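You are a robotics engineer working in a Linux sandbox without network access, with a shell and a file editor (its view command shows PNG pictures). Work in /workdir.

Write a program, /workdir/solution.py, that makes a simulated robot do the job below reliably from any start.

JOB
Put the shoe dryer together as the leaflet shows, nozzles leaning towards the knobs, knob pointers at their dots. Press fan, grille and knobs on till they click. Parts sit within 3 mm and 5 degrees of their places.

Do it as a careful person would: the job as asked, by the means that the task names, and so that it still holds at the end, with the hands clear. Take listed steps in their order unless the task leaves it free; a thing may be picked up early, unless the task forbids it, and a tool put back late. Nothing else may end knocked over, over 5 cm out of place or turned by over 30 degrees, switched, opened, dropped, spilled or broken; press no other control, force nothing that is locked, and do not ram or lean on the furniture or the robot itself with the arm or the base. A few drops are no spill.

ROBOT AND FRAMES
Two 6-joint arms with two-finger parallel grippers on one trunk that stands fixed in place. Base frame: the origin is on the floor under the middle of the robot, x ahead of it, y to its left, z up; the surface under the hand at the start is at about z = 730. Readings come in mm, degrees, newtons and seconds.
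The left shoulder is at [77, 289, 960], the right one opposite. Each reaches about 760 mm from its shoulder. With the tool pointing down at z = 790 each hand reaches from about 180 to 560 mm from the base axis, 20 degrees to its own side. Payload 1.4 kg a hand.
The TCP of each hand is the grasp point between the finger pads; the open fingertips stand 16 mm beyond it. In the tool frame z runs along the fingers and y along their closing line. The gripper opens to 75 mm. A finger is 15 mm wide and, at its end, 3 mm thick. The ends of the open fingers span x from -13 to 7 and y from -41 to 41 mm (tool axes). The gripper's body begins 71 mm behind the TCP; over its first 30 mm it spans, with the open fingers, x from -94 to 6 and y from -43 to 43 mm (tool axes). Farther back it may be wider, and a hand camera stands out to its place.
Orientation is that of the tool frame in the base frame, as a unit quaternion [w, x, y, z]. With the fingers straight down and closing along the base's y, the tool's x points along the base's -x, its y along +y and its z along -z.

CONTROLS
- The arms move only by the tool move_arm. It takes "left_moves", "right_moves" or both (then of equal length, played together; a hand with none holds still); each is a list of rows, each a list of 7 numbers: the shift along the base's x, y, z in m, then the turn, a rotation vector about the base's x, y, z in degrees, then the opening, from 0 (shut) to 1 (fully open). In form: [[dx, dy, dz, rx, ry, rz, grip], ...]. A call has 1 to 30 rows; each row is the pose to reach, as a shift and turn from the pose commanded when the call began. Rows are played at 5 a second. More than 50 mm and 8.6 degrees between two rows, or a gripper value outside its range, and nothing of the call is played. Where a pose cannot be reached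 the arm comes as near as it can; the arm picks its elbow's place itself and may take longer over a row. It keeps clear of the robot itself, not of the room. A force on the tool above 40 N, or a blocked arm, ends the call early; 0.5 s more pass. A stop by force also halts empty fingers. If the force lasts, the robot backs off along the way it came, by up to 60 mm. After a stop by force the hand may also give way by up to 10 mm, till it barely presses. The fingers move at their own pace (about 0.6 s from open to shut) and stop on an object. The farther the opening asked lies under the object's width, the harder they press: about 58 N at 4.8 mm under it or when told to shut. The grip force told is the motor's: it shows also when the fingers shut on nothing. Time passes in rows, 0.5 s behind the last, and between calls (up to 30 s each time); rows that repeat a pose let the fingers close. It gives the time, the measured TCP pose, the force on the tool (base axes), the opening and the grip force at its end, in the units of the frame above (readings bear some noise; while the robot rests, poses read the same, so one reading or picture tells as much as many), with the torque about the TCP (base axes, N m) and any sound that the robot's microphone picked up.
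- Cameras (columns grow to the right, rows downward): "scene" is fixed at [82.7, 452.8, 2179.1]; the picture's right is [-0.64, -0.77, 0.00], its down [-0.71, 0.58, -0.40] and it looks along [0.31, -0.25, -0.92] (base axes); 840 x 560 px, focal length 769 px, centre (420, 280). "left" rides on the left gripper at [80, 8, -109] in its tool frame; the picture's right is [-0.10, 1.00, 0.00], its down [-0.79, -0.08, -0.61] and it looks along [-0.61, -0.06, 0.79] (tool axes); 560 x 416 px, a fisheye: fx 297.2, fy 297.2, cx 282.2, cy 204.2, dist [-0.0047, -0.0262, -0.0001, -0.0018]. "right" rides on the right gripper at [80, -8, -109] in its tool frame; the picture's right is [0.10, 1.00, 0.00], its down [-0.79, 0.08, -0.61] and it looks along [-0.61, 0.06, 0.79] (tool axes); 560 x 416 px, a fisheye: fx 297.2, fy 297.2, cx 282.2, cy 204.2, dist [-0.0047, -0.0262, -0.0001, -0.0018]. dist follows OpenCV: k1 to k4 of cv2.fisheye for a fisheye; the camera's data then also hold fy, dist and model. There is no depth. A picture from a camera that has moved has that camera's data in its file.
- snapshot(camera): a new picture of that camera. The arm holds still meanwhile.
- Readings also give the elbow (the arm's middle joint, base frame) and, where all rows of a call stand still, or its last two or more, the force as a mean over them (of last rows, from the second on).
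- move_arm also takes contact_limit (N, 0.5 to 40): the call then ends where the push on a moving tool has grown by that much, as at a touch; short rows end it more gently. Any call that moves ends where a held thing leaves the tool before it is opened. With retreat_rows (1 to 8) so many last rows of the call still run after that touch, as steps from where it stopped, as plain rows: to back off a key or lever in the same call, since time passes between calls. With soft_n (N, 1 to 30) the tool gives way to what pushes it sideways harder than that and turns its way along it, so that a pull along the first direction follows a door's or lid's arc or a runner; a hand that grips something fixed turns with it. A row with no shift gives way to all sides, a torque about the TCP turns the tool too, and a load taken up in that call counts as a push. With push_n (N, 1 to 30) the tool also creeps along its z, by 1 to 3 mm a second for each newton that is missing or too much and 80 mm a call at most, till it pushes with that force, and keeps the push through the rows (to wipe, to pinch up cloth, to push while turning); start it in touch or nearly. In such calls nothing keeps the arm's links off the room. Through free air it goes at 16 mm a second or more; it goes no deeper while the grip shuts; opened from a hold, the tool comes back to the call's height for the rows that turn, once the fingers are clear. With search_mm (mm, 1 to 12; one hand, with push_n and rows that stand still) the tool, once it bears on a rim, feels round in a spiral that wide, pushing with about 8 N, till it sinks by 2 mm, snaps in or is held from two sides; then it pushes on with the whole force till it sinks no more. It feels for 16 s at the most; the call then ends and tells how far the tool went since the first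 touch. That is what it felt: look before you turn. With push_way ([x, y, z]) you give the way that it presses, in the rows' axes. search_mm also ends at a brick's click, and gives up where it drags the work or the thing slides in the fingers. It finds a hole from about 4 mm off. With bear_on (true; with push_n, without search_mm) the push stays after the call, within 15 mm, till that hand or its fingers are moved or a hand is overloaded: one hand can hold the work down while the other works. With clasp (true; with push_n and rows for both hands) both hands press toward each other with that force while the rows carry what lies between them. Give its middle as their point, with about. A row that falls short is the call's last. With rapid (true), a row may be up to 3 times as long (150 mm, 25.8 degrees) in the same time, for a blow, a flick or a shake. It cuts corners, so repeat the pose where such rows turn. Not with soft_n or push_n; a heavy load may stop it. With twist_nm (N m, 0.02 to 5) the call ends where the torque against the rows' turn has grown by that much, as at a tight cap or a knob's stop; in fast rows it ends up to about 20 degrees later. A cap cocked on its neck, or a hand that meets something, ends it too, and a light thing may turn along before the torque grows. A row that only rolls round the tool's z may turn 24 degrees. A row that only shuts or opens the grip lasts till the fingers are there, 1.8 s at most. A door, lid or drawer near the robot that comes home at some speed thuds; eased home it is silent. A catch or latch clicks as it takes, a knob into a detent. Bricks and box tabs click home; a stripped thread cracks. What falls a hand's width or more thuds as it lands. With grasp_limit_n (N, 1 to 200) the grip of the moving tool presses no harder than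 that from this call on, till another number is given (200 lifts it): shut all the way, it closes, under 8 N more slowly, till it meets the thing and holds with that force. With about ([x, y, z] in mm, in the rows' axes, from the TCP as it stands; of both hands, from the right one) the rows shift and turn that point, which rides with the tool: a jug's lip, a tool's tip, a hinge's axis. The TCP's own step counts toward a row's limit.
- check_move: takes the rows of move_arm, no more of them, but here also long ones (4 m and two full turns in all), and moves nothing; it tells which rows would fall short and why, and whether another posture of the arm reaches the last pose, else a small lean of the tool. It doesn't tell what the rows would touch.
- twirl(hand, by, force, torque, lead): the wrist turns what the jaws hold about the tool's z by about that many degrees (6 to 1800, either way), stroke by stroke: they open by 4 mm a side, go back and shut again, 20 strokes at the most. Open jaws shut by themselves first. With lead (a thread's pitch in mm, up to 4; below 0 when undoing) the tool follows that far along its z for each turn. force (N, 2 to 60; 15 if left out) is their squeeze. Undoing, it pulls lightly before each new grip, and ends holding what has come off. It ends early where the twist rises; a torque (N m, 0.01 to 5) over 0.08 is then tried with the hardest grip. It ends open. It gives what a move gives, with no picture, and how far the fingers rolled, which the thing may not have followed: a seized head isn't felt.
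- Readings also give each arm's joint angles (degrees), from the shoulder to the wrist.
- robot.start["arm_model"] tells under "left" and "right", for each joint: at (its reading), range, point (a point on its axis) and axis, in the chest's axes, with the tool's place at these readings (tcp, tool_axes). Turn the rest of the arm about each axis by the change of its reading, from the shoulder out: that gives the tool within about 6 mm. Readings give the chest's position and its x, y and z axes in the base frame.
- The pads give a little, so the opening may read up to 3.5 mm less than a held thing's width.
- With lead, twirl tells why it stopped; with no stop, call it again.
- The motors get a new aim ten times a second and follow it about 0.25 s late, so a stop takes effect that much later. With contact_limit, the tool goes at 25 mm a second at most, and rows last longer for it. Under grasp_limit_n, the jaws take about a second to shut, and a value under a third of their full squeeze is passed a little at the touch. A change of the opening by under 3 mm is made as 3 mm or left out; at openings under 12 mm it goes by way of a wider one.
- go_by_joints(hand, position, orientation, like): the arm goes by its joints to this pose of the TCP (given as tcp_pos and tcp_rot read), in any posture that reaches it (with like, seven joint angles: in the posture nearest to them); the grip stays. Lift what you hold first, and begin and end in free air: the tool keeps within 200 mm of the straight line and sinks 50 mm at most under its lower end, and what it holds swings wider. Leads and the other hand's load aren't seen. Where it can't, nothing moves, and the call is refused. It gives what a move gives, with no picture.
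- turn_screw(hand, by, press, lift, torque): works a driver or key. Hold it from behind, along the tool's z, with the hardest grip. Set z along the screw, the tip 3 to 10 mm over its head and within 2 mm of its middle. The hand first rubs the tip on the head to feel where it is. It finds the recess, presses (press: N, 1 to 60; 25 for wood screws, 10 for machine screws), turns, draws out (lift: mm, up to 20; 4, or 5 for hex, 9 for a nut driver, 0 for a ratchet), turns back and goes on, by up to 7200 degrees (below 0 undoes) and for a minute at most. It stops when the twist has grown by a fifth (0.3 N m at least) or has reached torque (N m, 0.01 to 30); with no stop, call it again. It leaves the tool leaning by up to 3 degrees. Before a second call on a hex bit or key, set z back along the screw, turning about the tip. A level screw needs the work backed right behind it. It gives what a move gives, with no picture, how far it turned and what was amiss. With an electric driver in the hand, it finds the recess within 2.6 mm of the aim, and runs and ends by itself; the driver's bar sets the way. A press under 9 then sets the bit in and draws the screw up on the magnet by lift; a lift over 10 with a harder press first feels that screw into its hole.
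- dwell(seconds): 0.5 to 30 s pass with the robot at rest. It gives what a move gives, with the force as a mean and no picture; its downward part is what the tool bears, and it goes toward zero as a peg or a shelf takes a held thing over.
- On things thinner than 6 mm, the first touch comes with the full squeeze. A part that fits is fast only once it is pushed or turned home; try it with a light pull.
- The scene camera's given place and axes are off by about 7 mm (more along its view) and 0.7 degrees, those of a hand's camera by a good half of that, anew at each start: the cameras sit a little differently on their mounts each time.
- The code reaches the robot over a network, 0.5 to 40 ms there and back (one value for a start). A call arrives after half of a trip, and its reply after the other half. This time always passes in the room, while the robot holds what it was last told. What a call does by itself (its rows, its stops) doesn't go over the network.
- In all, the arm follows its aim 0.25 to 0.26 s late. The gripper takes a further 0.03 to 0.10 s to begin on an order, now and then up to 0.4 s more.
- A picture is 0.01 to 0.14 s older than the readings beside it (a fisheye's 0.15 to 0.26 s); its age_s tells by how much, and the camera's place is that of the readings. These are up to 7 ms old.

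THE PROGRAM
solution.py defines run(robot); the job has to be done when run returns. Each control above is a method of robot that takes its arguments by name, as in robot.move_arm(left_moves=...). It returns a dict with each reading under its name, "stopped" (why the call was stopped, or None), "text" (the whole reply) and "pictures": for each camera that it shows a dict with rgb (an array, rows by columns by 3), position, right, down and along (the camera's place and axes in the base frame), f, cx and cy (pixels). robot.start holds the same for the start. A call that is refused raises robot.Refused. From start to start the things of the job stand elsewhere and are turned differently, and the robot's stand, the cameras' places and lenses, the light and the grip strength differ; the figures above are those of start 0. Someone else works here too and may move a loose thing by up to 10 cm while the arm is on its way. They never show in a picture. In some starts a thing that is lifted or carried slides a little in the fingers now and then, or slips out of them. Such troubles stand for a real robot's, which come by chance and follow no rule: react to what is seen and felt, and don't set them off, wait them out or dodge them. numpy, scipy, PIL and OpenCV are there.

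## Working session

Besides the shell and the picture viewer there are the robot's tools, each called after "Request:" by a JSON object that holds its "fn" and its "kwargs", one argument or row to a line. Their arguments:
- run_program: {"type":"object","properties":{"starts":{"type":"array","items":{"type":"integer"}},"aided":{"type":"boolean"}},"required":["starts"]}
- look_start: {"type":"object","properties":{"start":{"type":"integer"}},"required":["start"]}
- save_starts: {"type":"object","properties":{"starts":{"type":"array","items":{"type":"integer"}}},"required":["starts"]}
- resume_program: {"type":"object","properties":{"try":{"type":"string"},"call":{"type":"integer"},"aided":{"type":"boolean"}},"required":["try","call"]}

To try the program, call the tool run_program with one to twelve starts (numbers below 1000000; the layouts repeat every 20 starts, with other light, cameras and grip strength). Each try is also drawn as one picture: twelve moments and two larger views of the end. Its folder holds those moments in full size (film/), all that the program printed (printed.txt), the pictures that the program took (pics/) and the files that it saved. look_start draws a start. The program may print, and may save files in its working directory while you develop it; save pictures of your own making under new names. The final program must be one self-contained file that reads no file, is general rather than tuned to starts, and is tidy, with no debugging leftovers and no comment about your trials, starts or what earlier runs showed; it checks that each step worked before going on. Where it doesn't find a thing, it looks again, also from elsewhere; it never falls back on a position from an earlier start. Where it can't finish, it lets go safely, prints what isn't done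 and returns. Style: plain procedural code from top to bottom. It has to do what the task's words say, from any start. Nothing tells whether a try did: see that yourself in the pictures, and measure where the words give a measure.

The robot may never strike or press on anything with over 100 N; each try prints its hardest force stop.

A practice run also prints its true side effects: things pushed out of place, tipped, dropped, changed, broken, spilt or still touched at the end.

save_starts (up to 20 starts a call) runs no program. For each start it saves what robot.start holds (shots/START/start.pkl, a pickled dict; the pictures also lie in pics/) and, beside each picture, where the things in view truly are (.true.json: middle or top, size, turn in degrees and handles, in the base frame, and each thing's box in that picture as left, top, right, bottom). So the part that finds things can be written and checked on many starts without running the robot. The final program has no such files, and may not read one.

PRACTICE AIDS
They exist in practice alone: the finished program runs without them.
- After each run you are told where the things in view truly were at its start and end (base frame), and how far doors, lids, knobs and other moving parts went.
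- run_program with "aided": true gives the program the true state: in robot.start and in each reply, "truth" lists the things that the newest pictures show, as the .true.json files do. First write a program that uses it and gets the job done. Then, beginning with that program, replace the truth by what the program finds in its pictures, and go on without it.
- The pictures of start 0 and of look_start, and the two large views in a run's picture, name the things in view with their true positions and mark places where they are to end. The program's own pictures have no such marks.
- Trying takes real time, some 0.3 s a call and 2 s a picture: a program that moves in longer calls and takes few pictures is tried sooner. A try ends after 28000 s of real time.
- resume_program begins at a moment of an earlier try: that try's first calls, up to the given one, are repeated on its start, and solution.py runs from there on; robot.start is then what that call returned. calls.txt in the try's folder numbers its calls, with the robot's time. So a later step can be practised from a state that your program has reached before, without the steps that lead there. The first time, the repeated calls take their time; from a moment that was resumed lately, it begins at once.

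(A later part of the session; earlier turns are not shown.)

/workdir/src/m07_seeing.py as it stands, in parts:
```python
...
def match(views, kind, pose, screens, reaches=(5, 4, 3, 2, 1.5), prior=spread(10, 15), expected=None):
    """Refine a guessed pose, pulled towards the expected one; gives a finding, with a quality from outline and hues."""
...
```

View /workdir/tmp/v.png

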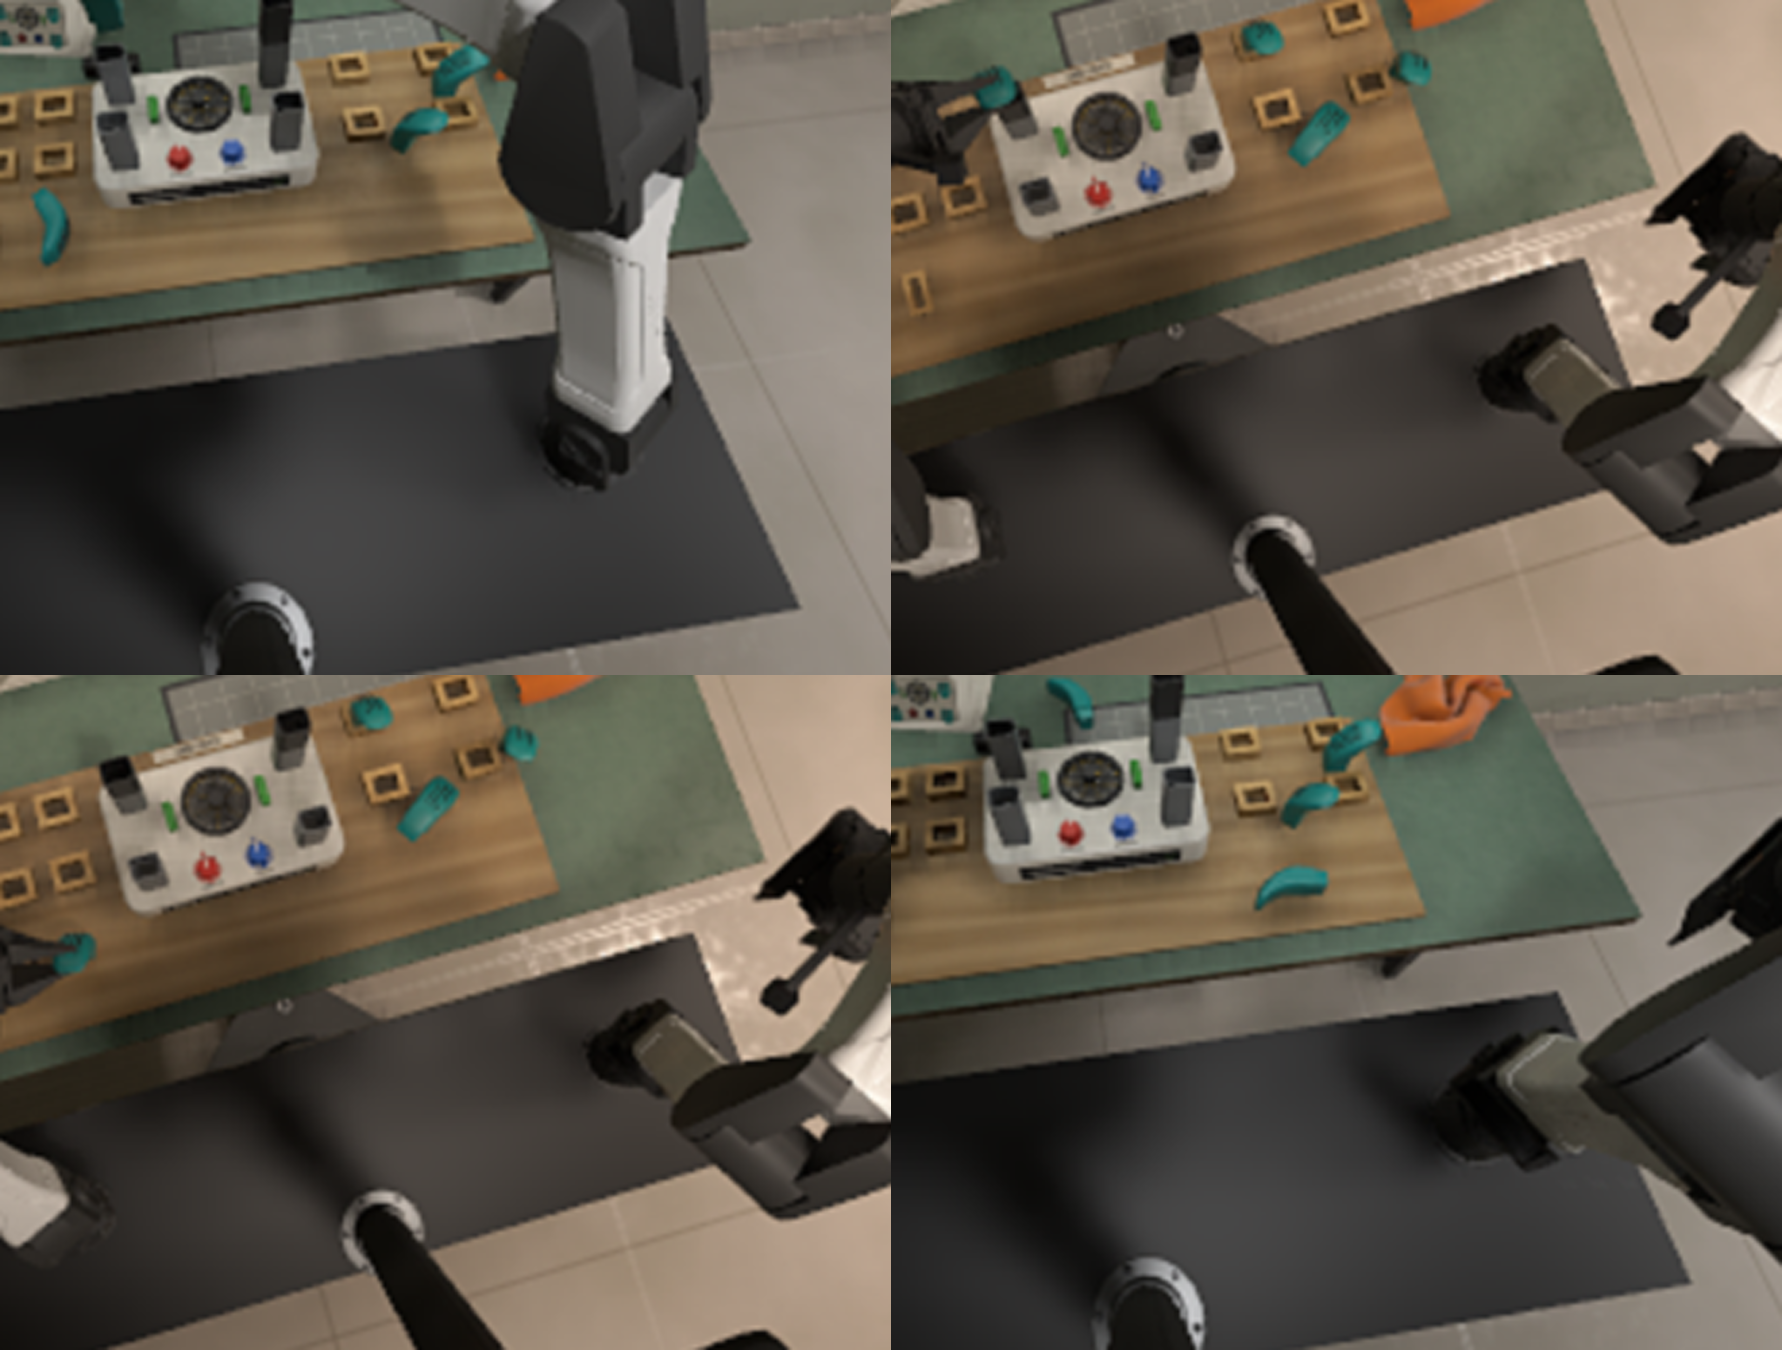

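```bash
cd /workdir; cat src/m08_planning.py
```

```text
# ---------------------------------------------------------------- ways to hold the parts

BACK_OFF, LIFT = 36, 32
TIP, TIP_HALF = 16, 5.8
PAD = shift(z=8)
HAND_CAMERA = (80, 0, -109)
ALL_ROUND = range(-180, 180, 5)


def grasps_at(seat, yaws, pitches, depths):
    """Tool poses about a seat on the part: the fingertips go so deep past it; pitch lowers the camera's side."""
    return [seat @ rot(Z, yaw) @ rot(Y, -pitch) @ DOWN @ shift(z=depth - TIP)
            for yaw in yaws for pitch in pitches for depth in depths]


def post_grasps(floor, top):
    """Grasps all round a post, with the fingertips just above the floor that it stands on."""
    poses = []
    for pitch in range(-45, 56, 5):
        tips = floor + 1 + TIP_HALF * abs(np.sin(np.radians(pitch)))
        depth = (top - tips) / 2 / np.cos(np.radians(pitch))
        poses += grasps_at(shift(z=(top + tips) / 2), range(0, 360, 15), [pitch], [depth])
    return poses


def stem_grasps(seats, depths=(-3, 9), yaws=range(0, 360, 90), pitches=ALL_ROUND):
    return [pose for seat in seats for pose in grasps_at(seat, yaws, pitches, depths)]


def finger_contact(points, grasp):
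    """The openings to meet the points and to pass them, how wide the pads bear, and how far back they are clear."""
    x, y, z = carry(inv(grasp), points).T
    front, back, inner = (np.interp(-z, -FINGER_Z, sizes) for sizes in (FINGER_FRONT, FINGER_BACK, FINGER_INNER))
    outside = np.max([z - TIP, x - front, back - x], 0)
    halves, centres, spans = [], [], []
    for side in (1, -1):
        reach = np.where(outside < 0, side * y - inner, -99)
        patch = np.column_stack([x, z])[reach > reach.max() - 0.6]
        halves.append(reach.max())
        centres.append(patch.mean(0))
        spans.append(np.sqrt(patch.var(0).sum()))
    sound = min(halves) > 4 and np.ptp(halves) < 2 and norm(centres[0] - centres[1]) < 6 and centres[0][1] > -8
    between = outside < 0.5
    return sum(halves), 2 * np.abs(y[between]).max(initial=0) + 13, min(spans) * sound, TIP + 16 - z[between].min(initial=0)


def hidden_share(points, grasp, width):
    """How much of a held part lies in line with the gripper, seen from the hand's camera."""
    front, back, inner, outer = (np.interp([-11, -2, 8, 20, 35, 55], -FINGER_Z, sizes)
                                 for sizes in (FINGER_FRONT, FINGER_BACK, FINGER_INNER, FINGER_OUTER))
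    levels = (16, 6, -3, -13, -27, -44, -68)
    fingers = [solid((front[k] + back[k]) / 2, side * (width + inner[k] + outer[k]) / 2, (front[k] - back[k]) / 2,
                     (outer[k] - inner[k]) / 2, levels[k + 1], levels[k]) for k in range(6) for side in (1, -1)]
    eye, plate = np.array(HAND_CAMERA), solid(-43, 0, 51, 50, -84, -53)
    return hidden(eye, eye + 2 * (carry(inv(grasp), points) - eye), fingers + [plate], 2).mean()


def grasp_table(kind, poses, symmetry):
    """Arrays of the sound grasps; those alike but for a turn that leaves the part the same are of one family."""
    shape, poses = SHAPES[kind], np.array(poses)
    turns = rot(Z, np.arange(0, 360, symmetry))[:, None] @ poses
    plain = turns[np.argmax(turns[..., :2, Y] @ [0.97, 0.11] + 0.01 * turns[..., :2, X] @ [0.9, 0.1], 0), np.arange(len(poses))]
    _, first, family = np.unique(np.round(plain.reshape(-1, 16), 2) + 0.0, axis=0, return_index=True, return_inverse=True)
    width, gape, span, back = np.array([finger_contact(shape['skin'], pose) for pose in poses[first]])[family].T
    keep = (span > 1.5) & (gape < 62) & (sphere_clearance(poses, HAND_SPHERES, shape['solids']) > 4)
    sight = unit(carry(poses, [HAND_CAMERA])[:, 0] - shape['middle'])
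    end_on = kind.endswith('duct') * np.maximum(1 - norm(sight[:, :2], axis=1) / 0.42, 0)
    table = {'poses': poses, 'width': width, 'gape': np.ceil(gape / 3) * 3, 'family': family,
             'back': np.maximum(back, BACK_OFF), 'slant': angle_between(poses[:, :3, Z], -UP) / 90,
             'cost': np.log(6.5 / np.clip(span, 1, 6.5)) + back / 150 + 1.5 * end_on}
    table = {name: column[keep] for name, column in table.items()}
    shares = [hidden_share(shape['inside'], *hold) for hold in zip(table['poses'], table['width'])] if kind == 'nozzle' else 0
    return dict(table, hiding=5 * np.maximum(np.subtract(shares, 0.3), 0))


def all_grasps():
    seats = {kind: [shift(z=z) for z in (8, *np.linspace(31, length - 10, count))]
             for kind, length, count in (('long duct', 103, 5), ('short duct', 78, 4))}
    stem, head = [shift(z=8), shift(z=29)], [shift(x, 0, z) @ rot(Y, -lean) for x, z, lean, *_ in NOZZLE_SECTIONS[2:5]]
    nozzle = (stem_grasps(head) + stem_grasps(stem, yaws=(0, 180))
              + stem_grasps(stem, yaws=(90, 270), pitches=range(55, 306, 5)))
    knob = grasps_at(shift(z=10), range(0, 360, 15), range(-140, 141, 10), (3.5, 6.5))
    poses = {'fan wheel': (post_grasps(14, 25), 15), 'dust filter': (post_grasps(3.2, 13.7), 15),
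             'grille': (post_grasps(12.5, 27), 15), 'heat knob': (knob, 360), 'timer knob': (knob, 360),
             'cartridge': (stem_grasps([shift(z=z) for z in (14, 27, 37)], (0, 3.5, 8)), 180),
             'long duct': (stem_grasps(seats['long duct']), 180), 'short duct': (stem_grasps(seats['short duct']), 180),
             'nozzle': (nozzle, 360)}
    return {kind: grasp_table(kind, *entry) for kind, entry in poses.items()}


GRASPS = all_grasps()
SKEWS = [(np.hypot(1.5 * tilt, twist), PAD @ rot(X, tilt) @ rot(Z, twist) @ inv(PAD))
         for tilt in (0, -10, 10, -20, 20) for twist in (0, -14, 14, -28, 28)]


def is_risky(kind, skew):
    """Whether a part may spring out of fingers that close on it so far askew."""
    return skew > (32 if kind.endswith('duct') else 21)


def gape_for(table, skew):
    return np.minimum(table['gape'] + 3 * (skew // 7), FULL_OPENING)


def lift_from(pose):
    """How far a part is to be raised from this pose to come free."""
    return max(LIFT, 16 - pose[Z, 3]) if distance_to(BASE, pose[:3, 3]) < 0 else LIFT


def grasp_costs(arm, kind, pose, solids, skew=SKEWS[0], among=True):
    """For each grasp of a part at this pose: how tight it is for the arm, from 0 up; infinite if it can't be made."""
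    table, own = GRASPS[kind], moved(pose, SHAPES[kind]['solids'])
    tools, gapes = pose @ table['poses'] @ skew[1], gape_for(table, skew[0])
    stations = np.stack([tools, tools @ shift(z=-table['back']), shift(z=lift_from(pose)) @ tools,
                         tools @ shift(z=-table['back'] / 3)])
    use = np.flatnonzero((tools[:, Z, Z] < 0.3) & among)
    room = joint_room(arm, stations[:3, use]).min(0)
    use, ease = use[room > 2], (np.minimum(room[room > 2], 20) / 20) ** 0.5
    for station in stations[:3]:
        hand = arm_clearance(arm, joints_for(arm, station[use]), HAND_SPHERES, solids, 20)
        use, ease = use[hand > 2], np.minimum(ease, (np.abs(hand) / 20) ** 0.6)[hand > 2]
    solids = around(solids, pose[:3, 3])
    for gape in np.unique(gapes[use]):
        fingers, alike = gripper_spheres(gape)[:-len(HAND_SPHERES)], gapes[use] == gape
        for station in stations:
            tips = sphere_clearance(station[use[alike]], fingers, solids + (own if skew[0] else []), 6)
            ease[alike] = np.minimum(ease[alike], (np.maximum(tips - 0.3, 0) / 5.7) ** 0.35)
            alike &= ease > 0
    costs = np.full(len(tools), np.inf)
    costs[use[ease > 0]] = skew[0] / 25 + 2 * is_risky(kind, skew[0]) - np.log(ease[ease > 0])
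    return costs


def rough_costs(arm, kind, pose, among):
    """A quick lower bound of grasp_costs, from the arm's reach alone."""
    costs = np.full(len(among), np.inf)
    room = joint_room(arm, pose @ GRASPS[kind]['poses'][among])
    costs[among] = np.where(room > 2, -0.5 * np.log(np.clip(room, 2, 20) / 20), np.inf)
    return costs


# ---------------------------------------------------------------- the places

def place(pose, depth=0, clicks=False, cost=0.0, rest=None, neck=0):
    """Where a part is put, how far it goes in there, and how long a narrow way leads to that.

    rest is where it lies once it is let go.
    """
    return {'pose': pose, 'depth': depth, 'clicks': clicks, 'cost': cost, 'neck': neck, 'rest': pose if rest is None else rest}


def leaflet_steps():
    """The leaflet's steps in their order: a kind of part and its places."""
    rear, front = SOCKETS[:2], SOCKETS[2:]
    return [('fan wheel', [place(shift(WELL_X, 0, -38.5), 13.5, True, neck=15)]),
            ('dust filter', [place(shift(WELL_X, 0, -10), 10)]),
            ('grille', [place(shift(WELL_X, 0, -5.8), 5.8, True)]),
            ('cartridge', [place(shift(*at, -28), 28) for at in SLOTS]),
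            ('heat knob', [place(shift(*SHAFTS['heat knob'], 0.5), 9.5, True)]),
            ('timer knob', [place(shift(*SHAFTS['timer knob'], 0.5), 9.5, True)]),
            ('long duct', [place(shift(*at, -SPIGOT), SPIGOT) for at in SOCKETS]),
            ('short duct', [place(shift(*at, 103 - 2 * SPIGOT), SPIGOT) for at in rear]),
            ('nozzle', [place(shift(*at, 181 - 3 * SPIGOT), SPIGOT) for at in rear]
             + [place(shift(*at, 103 - 2 * SPIGOT), SPIGOT) for at in front])]


def resting_ways(kind):
    """How a part may be set down: its turn as it is let go, its turn at rest, the cost, and how far it might get away."""
    upright, flat, on_edge = np.eye(4), rot(X, 90), rot(Y, 90)
    if kind.endswith('duct'):
        return [(upright, upright, 0.3, 110), (flat, flat, 0.1, 0), (on_edge, on_edge, 0, 0)]
    if kind.endswith('knob'):
        turns = [rot(Z, yaw) for yaw in range(0, 360, 90)]
        return ([(upright, upright, 0, 0)] + [(rot(Y, 35) @ turn, turn, 0.4, 0) for turn in turns]
                + [(on_edge @ turn, on_edge @ turn, 0.8, 110) for turn in turns])
    if kind == 'nozzle':
        return [(rot(Y, -69), rot(Y, -69), 0.2, 0)] + [(rot(X, side * tilt), rot(X, side * 90), cost, stray) for side in (1, -1)
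                                                       for tilt, cost, stray in ((90, 0.7, 0), (58, 1.3, 90), (35, 1.9, 100))]
    return [(upright, upright, 0.2, 0)] + [(flat, flat, 0, 0)] * (kind == 'cartridge')


def set_down(kind, turn):
    """The pose of a part so turned, with its middle over the origin and its lowest point on the board."""
    points = carry(turn, SHAPES[kind]['skin'])
    return shift(*-(points.min(0) + points.max(0))[:2] / 2, BOARD - points[:, Z].min()) @ turn


def spare_places(kind, solids, random):
    """Places on the board and in its holders where a part can be put down to take a new grip."""
    x, y = np.mgrid[-165:100:15, -360:361:15].reshape(2, -1)
    spots = np.column_stack([x, y, 0 * x + BOARD + 10])
    room = np.min([distance_to(body, spots) for body in solids if not any(body is ground for ground in GROUND)], 0)
    room, chosen, places = np.minimum(room, 75) + random.random(len(room)), [], []
    while len(chosen) < 10 and room.max() > 28:
        chosen.append(spots[room.argmax()])
        room[norm(spots - chosen[-1], axis=1) < 70] = 0
    yaws = [0] if kind in ('fan wheel', 'dust filter', 'grille') else range(0, 360, 30)
    for put, rest, cost, stray in resting_ways(kind):
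        put, rest, points = set_down(kind, put), set_down(kind, rest), SHAPES[kind]['skin']
        foot = points[carry(put, points)[:, Z] < BOARD + 0.5].mean(0)
        put = shift(*(carry(rest, foot) - carry(put, foot))[:2]) @ put
        places += [place(at @ put, cost=cost, rest=at @ rest) for x, y, _ in chosen
                   for at in shift(max(x, TABLE_FRONT + stray), y) @ rot(Z, np.array(yaws) + random.uniform(0, 30))]
    if kind.endswith('duct') or kind == 'nozzle':
        places += [place(shift(*at, HOLDER_TOP - SPIGOT) @ rot(Z, yaw), SPIGOT, cost=0.2) for at in HOLDERS for yaw in (0, 180)]
    return places


# ---------------------------------------------------------------- planning the moves

def has_room(kind, spot, solids):
    """Whether a part can be lowered into a spare place without meeting anything."""
    poses = shift(z=np.array([spot['depth'] + 6.0, 40, 60])) @ spot['pose']
    poses = np.concatenate([poses, [shift(z=spot['depth'] + 6) @ spot['rest']]])
    return sphere_clearance(poses, SHAPES[kind]['spheres'], solids).min() > 4


def likeness(pose, poses):
    """From 0 to 1: how much each of the tool poses is like the one."""
    away = gap(pose, poses)
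    return np.exp(-(norm(away[:, :3], axis=1) / 25) ** 2 - (norm(away[:, 3:], axis=1) / 20) ** 2)


def taking_costs(world, part, skews, solids):
    """For each arm and grasp: the cost of taking the part where it is, and the skew that gives it."""
    table = GRASPS[part['kind']]
    costs = np.full((len(world['arms']), len(skews), len(table['poses'])), np.inf)
    for k, arm in enumerate(world['arms']):
        if arm['held'] is part:
            away = gap(inv(arm['in hand']) @ PAD, table['poses'] @ PAD)
            away = norm(away[:, :3], axis=1) / 4 + norm(away[:, 3:], axis=1) / 4
            costs[k, 0] = np.where(away < away.min() + 1.5, away - away.min(), np.inf)
        elif not any(other['held'] is part for other in world['arms']):
            costs[k] = [grasp_costs(arm, part['kind'], part['pose'], solids[k], skew) for skew in skews]
        for tool in part.get('missed by ' + arm['name'], []):
            costs[k] += 2.5 * likeness(tool, part['pose'] @ table['poses'])
    return costs.min(1), costs.argmin(1)


def finishing_costs(world, kind, goal, solids):
    """For each arm and grasp: the cost of fitting the part with it; more if it failed before or hides a pointer."""
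    table = GRASPS[kind]
    costs = np.array([grasp_costs(arm, kind, goal['pose'], solids[k]) for k, arm in enumerate(world['arms'])])
    for k, arm in enumerate(world['arms']):
        if kind.endswith('knob'):
            eyes = (table['poses'] @ arm['mount'])[:, :3, 3] - [0, 0, KNOB_OUTLINE[1][1]]
            costs[k] += 8 * np.maximum(0.6 - unit(eyes)[:, Z], 0)
        for grasp in goal.get('missed by ' + arm['name'], []):
            costs[k] += 0.4 + 1.5 * np.exp(-(norm(gap(grasp, table['poses'])[:, 3:], axis=1) / 35) ** 2)
    return costs + table['slant'] ** 2 + table['hiding'] + goal['clicks'] * np.maximum(4.5 * table['slant'] - 1.3, 0) ** 2


def family_least(table, costs):
    """For each grasp, the least of the costs (last axis) within its family."""
    least = np.full((table['family'].max() + 1,) + costs.shape[:-1], np.inf)
    np.minimum.at(least, table['family'], np.moveaxis(costs, -1, 0))
    return np.moveaxis(least[table['family']], 0, -1)


def cheapest_chain(table, taking, putting, finishing, aside):
    """The cheapest chain of moves from station 0 to the goal, as its cost and (arm, grasp, station, grasp) of each.

    taking and putting hold costs by station, arm and grasp; the goal counts as station 0 of putting.
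    """
    onward, layers = np.where(np.arange(len(taking)) == 0, 0, np.inf), []
    putting = np.concatenate([finishing[None], putting[1:]])
    for moves_before in (3, 2, 1, 0):
        onward[0] = np.inf if aside and not moves_before else 0
        ends = putting + onward[:, None, None]
        totals = taking + 1 + table['cost'] + family_least(table, ends.min(0))
        layers.append((ends, totals))
        onward = totals.min((1, 2))
    station, chain = 0, []
    for ends, totals in layers[::-1]:
        arm, grasp = np.unravel_index(totals[station].argmin(), totals.shape[1:])
        kin = np.where(table['family'] == table['family'][grasp], ends[:, arm], np.inf)
        station, partner = np.unravel_index(kin.argmin(), kin.shape)
        chain.append((arm, grasp, station, partner))
        if station == 0:
            break
    return onward[0], chain


def plan_moves(world, part, goal, thorough, aside=False, later=(), without=()):
    """The cost of getting a part to its goal, and the first move; thorough also tries skewed grasps and new grips.

    aside: the first move is to a spare place. later: solids that will be in the way after the first move.
    """
    kind, arms, table = part['kind'], world['arms'], dict(GRASPS[part['kind']])
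    for grasp in part.get('bad grasps', []):
        table['cost'] = table['cost'] + 1.5 * likeness(grasp, table['poses'])
    solids = [obstacles(world, arm, [part, *without]) for arm in arms]
    spots = [goal] + (spare_places(kind, solids[0] + list(later), world['random']) if thorough else [])
    skews = SKEWS if thorough else SKEWS[:1]
    taking, putting = np.full((2, len(spots), len(arms), len(table['poses'])), np.inf, np.float32)
    taking[0], skew_of = taking_costs(world, part, skews, solids)
    if np.isinf(taking[0]).all():
        return np.inf, None
    finishing, clear = finishing_costs(world, kind, goal, solids), {}
    for n, spot in list(enumerate(spots))[1:]:
        spot['cost'] += 0.4 * part.get('detours', 0)
        for costs, pose in ((putting, spot['pose']), (taking, spot['rest'])):
            key = np.round(pose[Z], 1).tobytes()
            if key not in clear:
                clear[key] = sphere_clearance(shift(*-pose[:2, 3]) @ pose @ table['poses'], gripper_spheres(45), GROUND) > 0
            same = costs is taking and spot['rest'] is spot['pose']
            costs[n] = putting[n] if same else [rough_costs(arm, kind, pose, clear[key]) for arm in arms]
        putting[n] += spot['cost']
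    checked = {0}
    while True:
        cost, chain = cheapest_chain(table, taking, putting, finishing, aside)
        unchecked = {station for _, _, station, _ in chain} - checked
        if not np.isfinite(cost) or len(checked) > 120:
            return np.inf, None
        if not unchecked:
            break
        for n in unchecked:
            checked.add(n)
            for k, arm in enumerate(arms):
                for costs, pose, more in ((putting, spots[n]['pose'], []), (taking, spots[n]['rest'], list(later))):
                    among = np.isfinite(costs[n, k]) & has_room(kind, spots[n], solids[k] + list(later))
                    costs[n, k] = grasp_costs(arm, kind, pose, solids[k] + more, among=among)
            putting[n] += spots[n]['cost']
    k, grasp, station, partner = chain[0]
    turn = table['poses'][partner] @ inv(table['poses'][grasp])
    skew, skewing = skews[skew_of[k, grasp]]
    return cost, {'part': part, 'arm': arms[k], 'goal': goal, 'last': station == 0, 'cost': cost, 'skewing': skewing, 'skew': skew,
                  'chain': [(k, g, spots[n]) for k, g, n, _ in chain], 'checked': len(checked), 'slant': table['slant'][grasp] * 90,  # DBG
                  'grasp': table['poses'][grasp], 'last grasp': table['poses'][partner], 'width': table['width'][grasp],
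                  'gape': gape_for(table, skew)[grasp], 'back': table['back'][grasp], 'room': table['gape'][grasp],
                  'to': dict(spots[station], pose=spots[station]['pose'] @ turn, rest=spots[station]['rest'] @ turn)}


def cost_to_take(world, part, pose, skews, more_solids=(), without=()):
    solids = [obstacles(world, arm, [part, *without]) + list(more_solids) for arm in world['arms']]
    return np.min(taking_costs(world, dict(part, pose=pose), skews, solids)[0] + GRASPS[part['kind']]['cost'])


def pressing_tools(part, random, count=3000):
    """Random tool poses with the tips of the shut fingers on top of the part."""
    points = carry(part['pose'], SHAPES[part['kind']]['skin'])
    top = points[points[:, Z] > points[:, Z].max() - 3]
    _, sizes, axes = np.linalg.svd(top - top.mean(0), full_matrices=False)
    tips = top.mean(0) + np.outer(random.uniform(-1, 1, count), axes[0] * sizes[0] / np.sqrt(len(top)))
    turns = (rot(Z, random.uniform(0, 360, count)) @ rot(Y, 180 - random.uniform(0, 62, count))
             @ rot(Z, random.uniform(0, 360, count)))
    tips[:, Z] = top[:, Z].max() + np.abs(turns[:, Z, :2]) @ [TIP_HALF, FINGER_OUTER[0]]
    return shift(*tips.T) @ turns @ shift(z=-TIP)


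def free_slides(world, part):
    """The shifts by which a part can slide over the ground, at most brushing what stands there."""
    solids, steps = obstacles(world, world['arms'][0], [part]), []
    on_board = distance_to(GROUND[1], middle_of(part) * [1, 1, 0] + UP * BOARD) <= 0
    limits = np.add(BOARD_HALF, -10 if on_board else (130, 60))
    lengths = np.arange(0, 321, 5)
    for way in rot(Z, np.arange(0, 360, 10))[:, :3, X]:
        path = shift(*np.outer(lengths, way).T + 3 * UP[:, None]) @ part['pose']
        room = sphere_clearance(path, SHAPES[part['kind']]['spheres'], solids)
        free = np.minimum.accumulate(room) > min(room[0], 0) - 3
        steps += [length * way for length in (20, 40, 70, 105, 150, 220, 320) if free[length // 5]
                  and np.all(np.abs((middle_of(part) + length * way)[:2] - BOARD_MIDDLE) < limits)]
    return steps


def sliding_tool(world, part, step):
    """The arm and the tool's pose that slide a part most easily by this shift; None if no arm can."""
    ways = []
    for arm in world['arms']:
        tools, solids = pressing_tools(part, world['random']), obstacles(world, arm, [part])
        ease = 1 - 0.5 * norm(tools[:, :2, Z], axis=1)
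        for offset in (*np.outer(np.linspace(0, 1, 7), step), LIFT * UP, step + LIFT * UP):
            room = joint_room(arm, shift(*offset) @ tools)
            tools, ease = tools[room > 3], np.minimum(ease, room / 20)[room > 3]
            room = arm_clearance(arm, joints_for(arm, shift(*offset) @ tools), gripper_spheres(0), solids)
            tools, ease = tools[room > 3], np.minimum(ease, room / 12)[room > 3]
        ways += [(ease.max(), arm, tools[ease.argmax()])] if len(tools) else []
    return max(ways, key=lambda way: way[0])[1:] if ways else None


def plan_slide(world, part, goal, to_beat=np.inf):
    """How to slide a part, with a fingertip on its top, towards where it can be fitted at less than this cost; or None."""
    steps = free_slides(world, part)
    for skews in (SKEWS[:1], [skew for skew in SKEWS if skew[0] < 22])[:1 + np.isinf(to_beat)]:
        costs = [cost_to_take(world, part, shift(*step) @ part['pose'], skews) + norm(step) / 150 for step in steps]
        for k in np.argsort(costs)[:min(np.isfinite(costs).sum(), 8)]:
            if plan_moves(world, dict(part, pose=shift(*steps[k]) @ part['pose']), goal, True, without=[part])[0] < to_beat:
                for step in np.outer([1, 0.6, 0.35, 0.2], steps[k]):
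                    way = sliding_tool(world, part, step) if norm(step) > 19 else None
                    if way is not None:
                        return {'part': part, 'arm': way[0], 'tool': way[1], 'step': step}
    return None


def safer(world, move):
    """The move or, if its grasp is a risky one, a slide that spares it."""
    if move is None or not is_risky(move['part']['kind'], move['skew']) or move['part'].get('slides', 0) > 1:
        return move
    return plan_slide(world, move['part'], move['goal'], move['cost'] - 2) or move
```

```bash
cd /workdir; cat > t71.py <<'E'
import glob,re,sys,collections
import numpy as np
D=collections.defaultdict(list);F=collections.defaultdict(list);S=collections.defaultdict(list)
for f in sorted(glob.glob('runs/02[5789]_*/notes.txt')):
    kind=None;prev=None
    for l in open(f):
        if l.startswith('MOVE'):
            m=re.match(r'MOVE (.*?) (left|right) \[(.*?)\] (\S+) to \[(.*?)\]',l);kind=m[1]+' z%d'%round(float(m[5].split()[2]))
        m=re.match(r'  stroke (\d+) (\S+) \[(.*?)\] \[(.*?)\] (\S+) ',l)
        if m:
            n,d,g,drag=int(m[1]),float(m[2]),np.array(m[3].split(),float),float(m[5])
            if n>=9 and d<3:D[kind].append(drag)
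            if n in(2,3) and d<3:F[kind].append(np.hypot(*g[:2]))
            if d>8:S[kind].append(np.hypot(*g[:2]))
for k in sorted(set(F)|set(S)):print(f'{k:22s} drag n={len(D[k]):3d}',np.round(np.percentile(D[k],[10,50,90]),2) if D[k] else '','first',len(F[k]),np.round(np.percentile(F[k],[10,50,90]),1) if F[k] else '','sunk',len(S[k]),np.round(np.percentile(S[k],[50,90,100]),1) if S[k] else '')
E
python3 t71.py; python3 t70.py "short duct" | sed 's/\.0,/,/g;s/\.0\]/]/g' | awk '{print $1,$2,$3,$4,$5,$10,$12,$14,$16,$17,$18,$19,$20,$21,$22,$23}' | grep -v "\[[01]\]"; python3 t70.py "long duct" | sed 's/\.0,/,/g;s/\.0\]/]/g' | awk '{print $1,$2,$3,$4,$5,$10,$12,$14,$16,$17,$18,$19,$20,$21,$22,$23}' | grep -v "\[[01]\]"
```

```text
cartridge z-28         drag n= 48 [1.2  1.4  1.59] first 31 [1.3 3.2 5. ] sunk 84 [1.6 3.1 6.4]
dust filter z-10       drag n=  4 [1.15 1.25 1.35] first 9 [2.4 3.2 4.7] sunk 9 [0.7 2.5 5.8]
fan wheel z-38         drag n=  4 [1.89 1.98 2.  ] first 12 [1.9 3.3 4.9] sunk 46 [2.1 3.1 3.7]
grille z-6             drag n= 14 [1.47 1.62 2.  ] first 28 [2.  3.3 4.8] sunk 0 
heat knob z0           drag n=  0  first 7 [1.9 2.6 3.7] sunk 7 [1.8 2.9 4.1]
long duct z-18         drag n=3360 [0.4  0.7  0.95] first 788 [2.2 4.6 6.8] sunk 107 [1.6 4.  5.7]
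nozzle z-56            drag n=  0  first 1 [4.5 4.5 4.5] sunk 13 [2.1 3.3 3.7]
nozzle z127            drag n=231 [0.11 0.63 0.87] first 70 [2.4 4.5 8.3] sunk 69 [ 2.8 14.6 18.1]
nozzle z67             drag n=100 [0.62 0.88 1.28] first 30 [3.3 4.4 6.6] sunk 27 [1.9 7.7 9.8]
short duct z-56        drag n=  0  first 0  sunk 3 [0.7 0.8 0.8]
short duct z67         drag n=  0  first 6 [5.  6.2 7. ] sunk 29 [1.2 2.6 8.4]
timer knob z0          drag n=  0  first 5 [3.1 3.6 4.5] sunk 3 [1.4 2.4 2.6]
025_start10 r [49, 98, 67] 0. 65 27.30 ('-0.5 1.1 0.3', '0/0') [4]   
025_start10 r [49, -98, 67] 0. 50 27.40 ('-0.0 1.8 0.1', '0/1') [4]   
029_start57 l [49, 98, 67] 0. 40 35.20 ('1.3 -0.7 0.1', '1/0') [4]   
025_start10 r [49, -98, -18] 0. 55 36.50 ('0.1 0.4 0.4', '0/1') [5, 17, 15] 
025_start10 r [-49, -98, -18] 0. 50 35.20 ('1.7 0.7 -0.4', '0/1') [2]   
025_start12 r [-49, 98, -18] 0. 50 27.30 ('-0.4 1.9 -0.9', '0/1') [5]   
025_start12 l [-49, -98, -18] 15 70 36.50 ('-2.2 -1.4 0.3', '0/1') [11, 5, 18, 19,
025_start4/ l [-49, 98, -18] 0. 5. 35.20 ('2.1 0.3 -0.6', '0/1') [4]   
025_start4/ l [-49, -98, -18] 0. 30 35.20 ('2.0 0.1 -1.7', '0/1') [2]   
027_start41 l [49, 98, -18] 0. 55 35.30 ('0.0 -0.9 -0.3', '0/0') [2]   
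027_start41 l [49, -98, -18] 0. 55 35.60 ('0.7 -0.8 -0.4', '1/0') [2]   
027_start41 l [-49, 98, -18] 0. 5. 35.00 ('1.4 -0.2 -0.2', '0/1') [2]   
027_start41 l [-49, -98, -18] 0. 30 27.40 ('0.1 -1.9 -1.1', '0/0') [8]   
027_start42 r [49, -98, -18] 0. 65 35.30 ('-0.2 0.6 -1.5', '0/0') [2]   
027_start42 r [-49, 98, -18] 0. 50 35.30 ('1.1 0.3 0.8', '0/2') [2]   
027_start43 l [49, 98, -18] 0. 70 35.20 ('-0.0 -1.9 0.4', '0/0') [2]   
027_start43 r [49, -98, -18] 0. 50 35.40 ('1.8 0.2 -0.4', '1/1') [2]   
027_start43 r [-49, -98, -18] 15 55 27.60 None [] NOTPUT     
027_start47 l [49, 98, -18] 0. 15 35.20 ('0.3 0.3 -0.7', '0/1') [10]   
027_start47 l [49, 98, -18] 0. 15 35.40 ('-0.1 0.1 -0.6', '0/1') [12]   
027_start47 l [49, 98, -18] 0. 15 35.60 ('-0.3 -0.0 -0.9', '0/1') [5]   
027_start47 l [49, 98, -18] 0. 15 35.20 ('0.2 -0.6 1.9', '0/1') [14]   
027_start47 l [49, -98, -18] 0. 50 35.20 ('0.8 -1.0 -1.1', '0/1') [11, 17, 18, 19,
027_start47 r [49, -98, -18] 0. 30 35.20 ('0.4 0.2 -1.1', '1/1') [4]   
027_start47 r [49, -98, -18] 0. 30 35.20 ('0.5 0.2 -1.1', '0/1') [5]   
027_start47 l [49, -98, -18] 0. 60 35.20 ('-0.7 -1.1 -0.7', '0/0') [4]   
027_start47 l [-49, 98, -18] 0. 25 35.20 ('1.5 0.3 -2.7', '0/1') [5, 6]  
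027_start47 l [-49, 98, -18] 0. 5. 35.20 ('0.3 -0.1 -0.5', '0/3') [5]   
027_start47 l [-49, -98, -18] 31 55 35.40 ('1.2 0.7 -1.1', '0/1') [11, 17, 18, 16,
027_start47 r [-49, -98, -18] 0. 15 35.60 ('-0.6 0.2 -0.9', '0/1') [11, 17, 18, 19,
027_start47 l [-49, -98, -18] 0. 15 27.30 ('-0.8 -1.2 -1.7', '1/1') [11, 17, 18, 19,
027_start47 r [-49, -98, -18] 0. 15 27.30 ('0.3 3.4 -0.6', '0/1') [11, 17, 18, 19,
027_start47 l [-49, -98, -18] 0. 15 35.20 ('0.3 -0.5 -2.0', '0/0') [11, 17, 18, 5,
027_start47 r [-49, -98, -18] 0. 75 35.00 ('0.9 1.6 -0.5', '0/0') [11, 17, 18, 19,
027_start47 r [-49, -98, -18] 0. 60 27.50 ('1.4 1.5 -0.1', '0/0') [11, 17, 18, 19,
027_start47 l [-49, -98, -18] 0. 45 27.30 ('0.1 -1.1 -1.2', '0/1') [11, 17, 18, 13,
027_start47 r [-49, -98, -18] 0. 10 35.20 ('-0.7 0.4 0.6', '0/1') [11, 17, 18, 19,
027_start47 l [-49, -98, -18] 0. 80 35.20 ('2.2 -0.7 -0.2', '0/1') [11, 17, 18, 19,
027_start47 l [-49, -98, -18] 0. 5. 27.30 ('-0.4 -1.8 -0.3', '0/1') [11, 17, 17, 5,
027_start47 r [-49, -98, -18] 0. 5. 27.30 ('0.8 2.8 -1.2', '1/1') [11, 17, 18, 19,
027_start47 r [-49, -98, -18] 0. 50 35.20 ('-0.2 -0.2 -0.2', '0/1') [11, 17, 18, 19,
027_start47 l [-49, -98, -18] 0. 10 35.40 ('0.7 -0.9 -0.3', '1/1') [11, 17, 18, 19,
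027_start47 r [-49, -98, -18] 0. 70 27.30 ('1.7 2.1 0.4', '0/0') [11, 17, 18, 16,
027_start47 l [-49, -98, -18] 0. 5. 27.30 ('1.0 -0.1 -0.5', '1/0') [11, 17, 18, 19,
027_start47 l [-49, -98, -18] 15 50 27.30 ('0.4 -1.8 -1.1', '0/2') [11, 3, 3, 19,
027_start47 r [-49, -98, -18] 0. 5. 35.20 ('1.0 -0.2 -0.6', '0/1') [11, 14, 18, 19,
027_start47 l [-49, -98, -18] 0. 80 35.20 ('-0.1 -1.9 -1.0', '0/1') [11, 17, 18, 19,
027_start47 r [-49, -98, -18] 0. 5. 27.30 ('1.5 2.3 0.8', '0/2') [11, 17, 18, 19,
027_start47 r [-49, -98, -18] 30 80 35.20 ('-0.2 1.1 1.0', '0/6') [11, 17, 18, 19,
027_start47 l [-49, -98, -18] 0. 50 27.30 ('1.6 -1.3 -0.1', '0/1') [11, 17, 3, 19,
027_start47 l [-49, -98, -18] 0. 5. 35.20 ('-0.9 -1.6 0.5', '0/0') [11, 17, 18, 19,
027_start47 r [-49, -98, -18] 20 70 27.30 ('0.7 2.0 -0.4', '0/1') [11, 17, 18, 19,
027_start48 l [49, 98, -18] 0. 20 27.20 ('0.8 -1.1 -0.2', '0/1') [2]   
027_start48 r [49, -98, -18] 0. 55 27.60 ('0.1 0.5 0.3', '1/0') [14]   
027_start48 r [-49, -98, -18] 0. 45 35.40 ('1.6 0.2 -0.5', '0/1') [2]   
027_start49 l [-49, 98, -18] 0. 10 35.10 ('2.6 -0.5 -0.6', '0/2') [5]   
027_start49 r [-49, -98, -18] 0. 50 27.70 ('-0.8 1.1 -0.6', '0/0') [4]   
028_start51 r [49, -98, -18] 0. 50 35.10 ('0.5 0.6 -0.9', '0/1') [4]   
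028_start51 r [-49, -98, -18] 0. 15 35.40 ('1.2 0.4 -0.9', '1/0') [5]   
028_start53 r [49, -98, -18] 0. 55 27.40 ('0.1 0.2 0.2', '0/0') [5]   
028_start53 l [-49, 98, -18] 0. 10 27.00 ('-0.6 -2.3 -0.6', '0/1') [2]   
028_start53 r [-49, -98, -18] 0. 55 35.10 ('1.6 -0.1 -0.2', '0/1') [6]   
028_start54 l [49, -98, -18] 0. 55 35.70 ('-0.2 -2.0 0.6', '0/0') [6]   
028_start54 l [-49, 98, -18] 0. 30 27.50 ('-0.4 -2.1 -0.8', '0/1') [4]   
028_start56 r [49, -98, -18] 0. 55 35.50 ('0.6 1.5 0.0', '1/0') [2]   
028_start56 l [-49, -98, -18] 0. 25 27.00 ('0.2 -2.5 -1.8', '0/0') [3]   
029_start57 l [49, 98, -18] 0. 30 35.20 ('1.1 -2.4 0.2', '0/0') [2]   
029_start57 l [-49, 98, -18] 0. 5. 35.20 ('1.5 -0.1 1.2', '0/1') [4]   
029_start57 r [-49, -98, -18] 0. 50 35.20 ('1.1 -0.4 -0.9', '0/0') [2]   
029_start58 l [49, 98, -18] 0. 10 35.00 ('0.9 -0.8 -1.0', '0/1') [4]   
029_start58 l [-49, 98, -18] 0. 5. 35.30 ('1.4 -1.7 -0.8', '1/1') [3]   
029_start58 r [-49, -98, -18] 0. 45 27.40 ('0.6 1.3 -0.3', '0/0') [7]   
029_start60 r [49, -98, -18] 0. 55 26.90 ('0.9 -0.0 -2.1', '0/1') [4]   
029_start60 r [-49, -98, -18] 0. 70 35.50 ('1.1 0.3 0.4', '1/1') [5, 9]  
```

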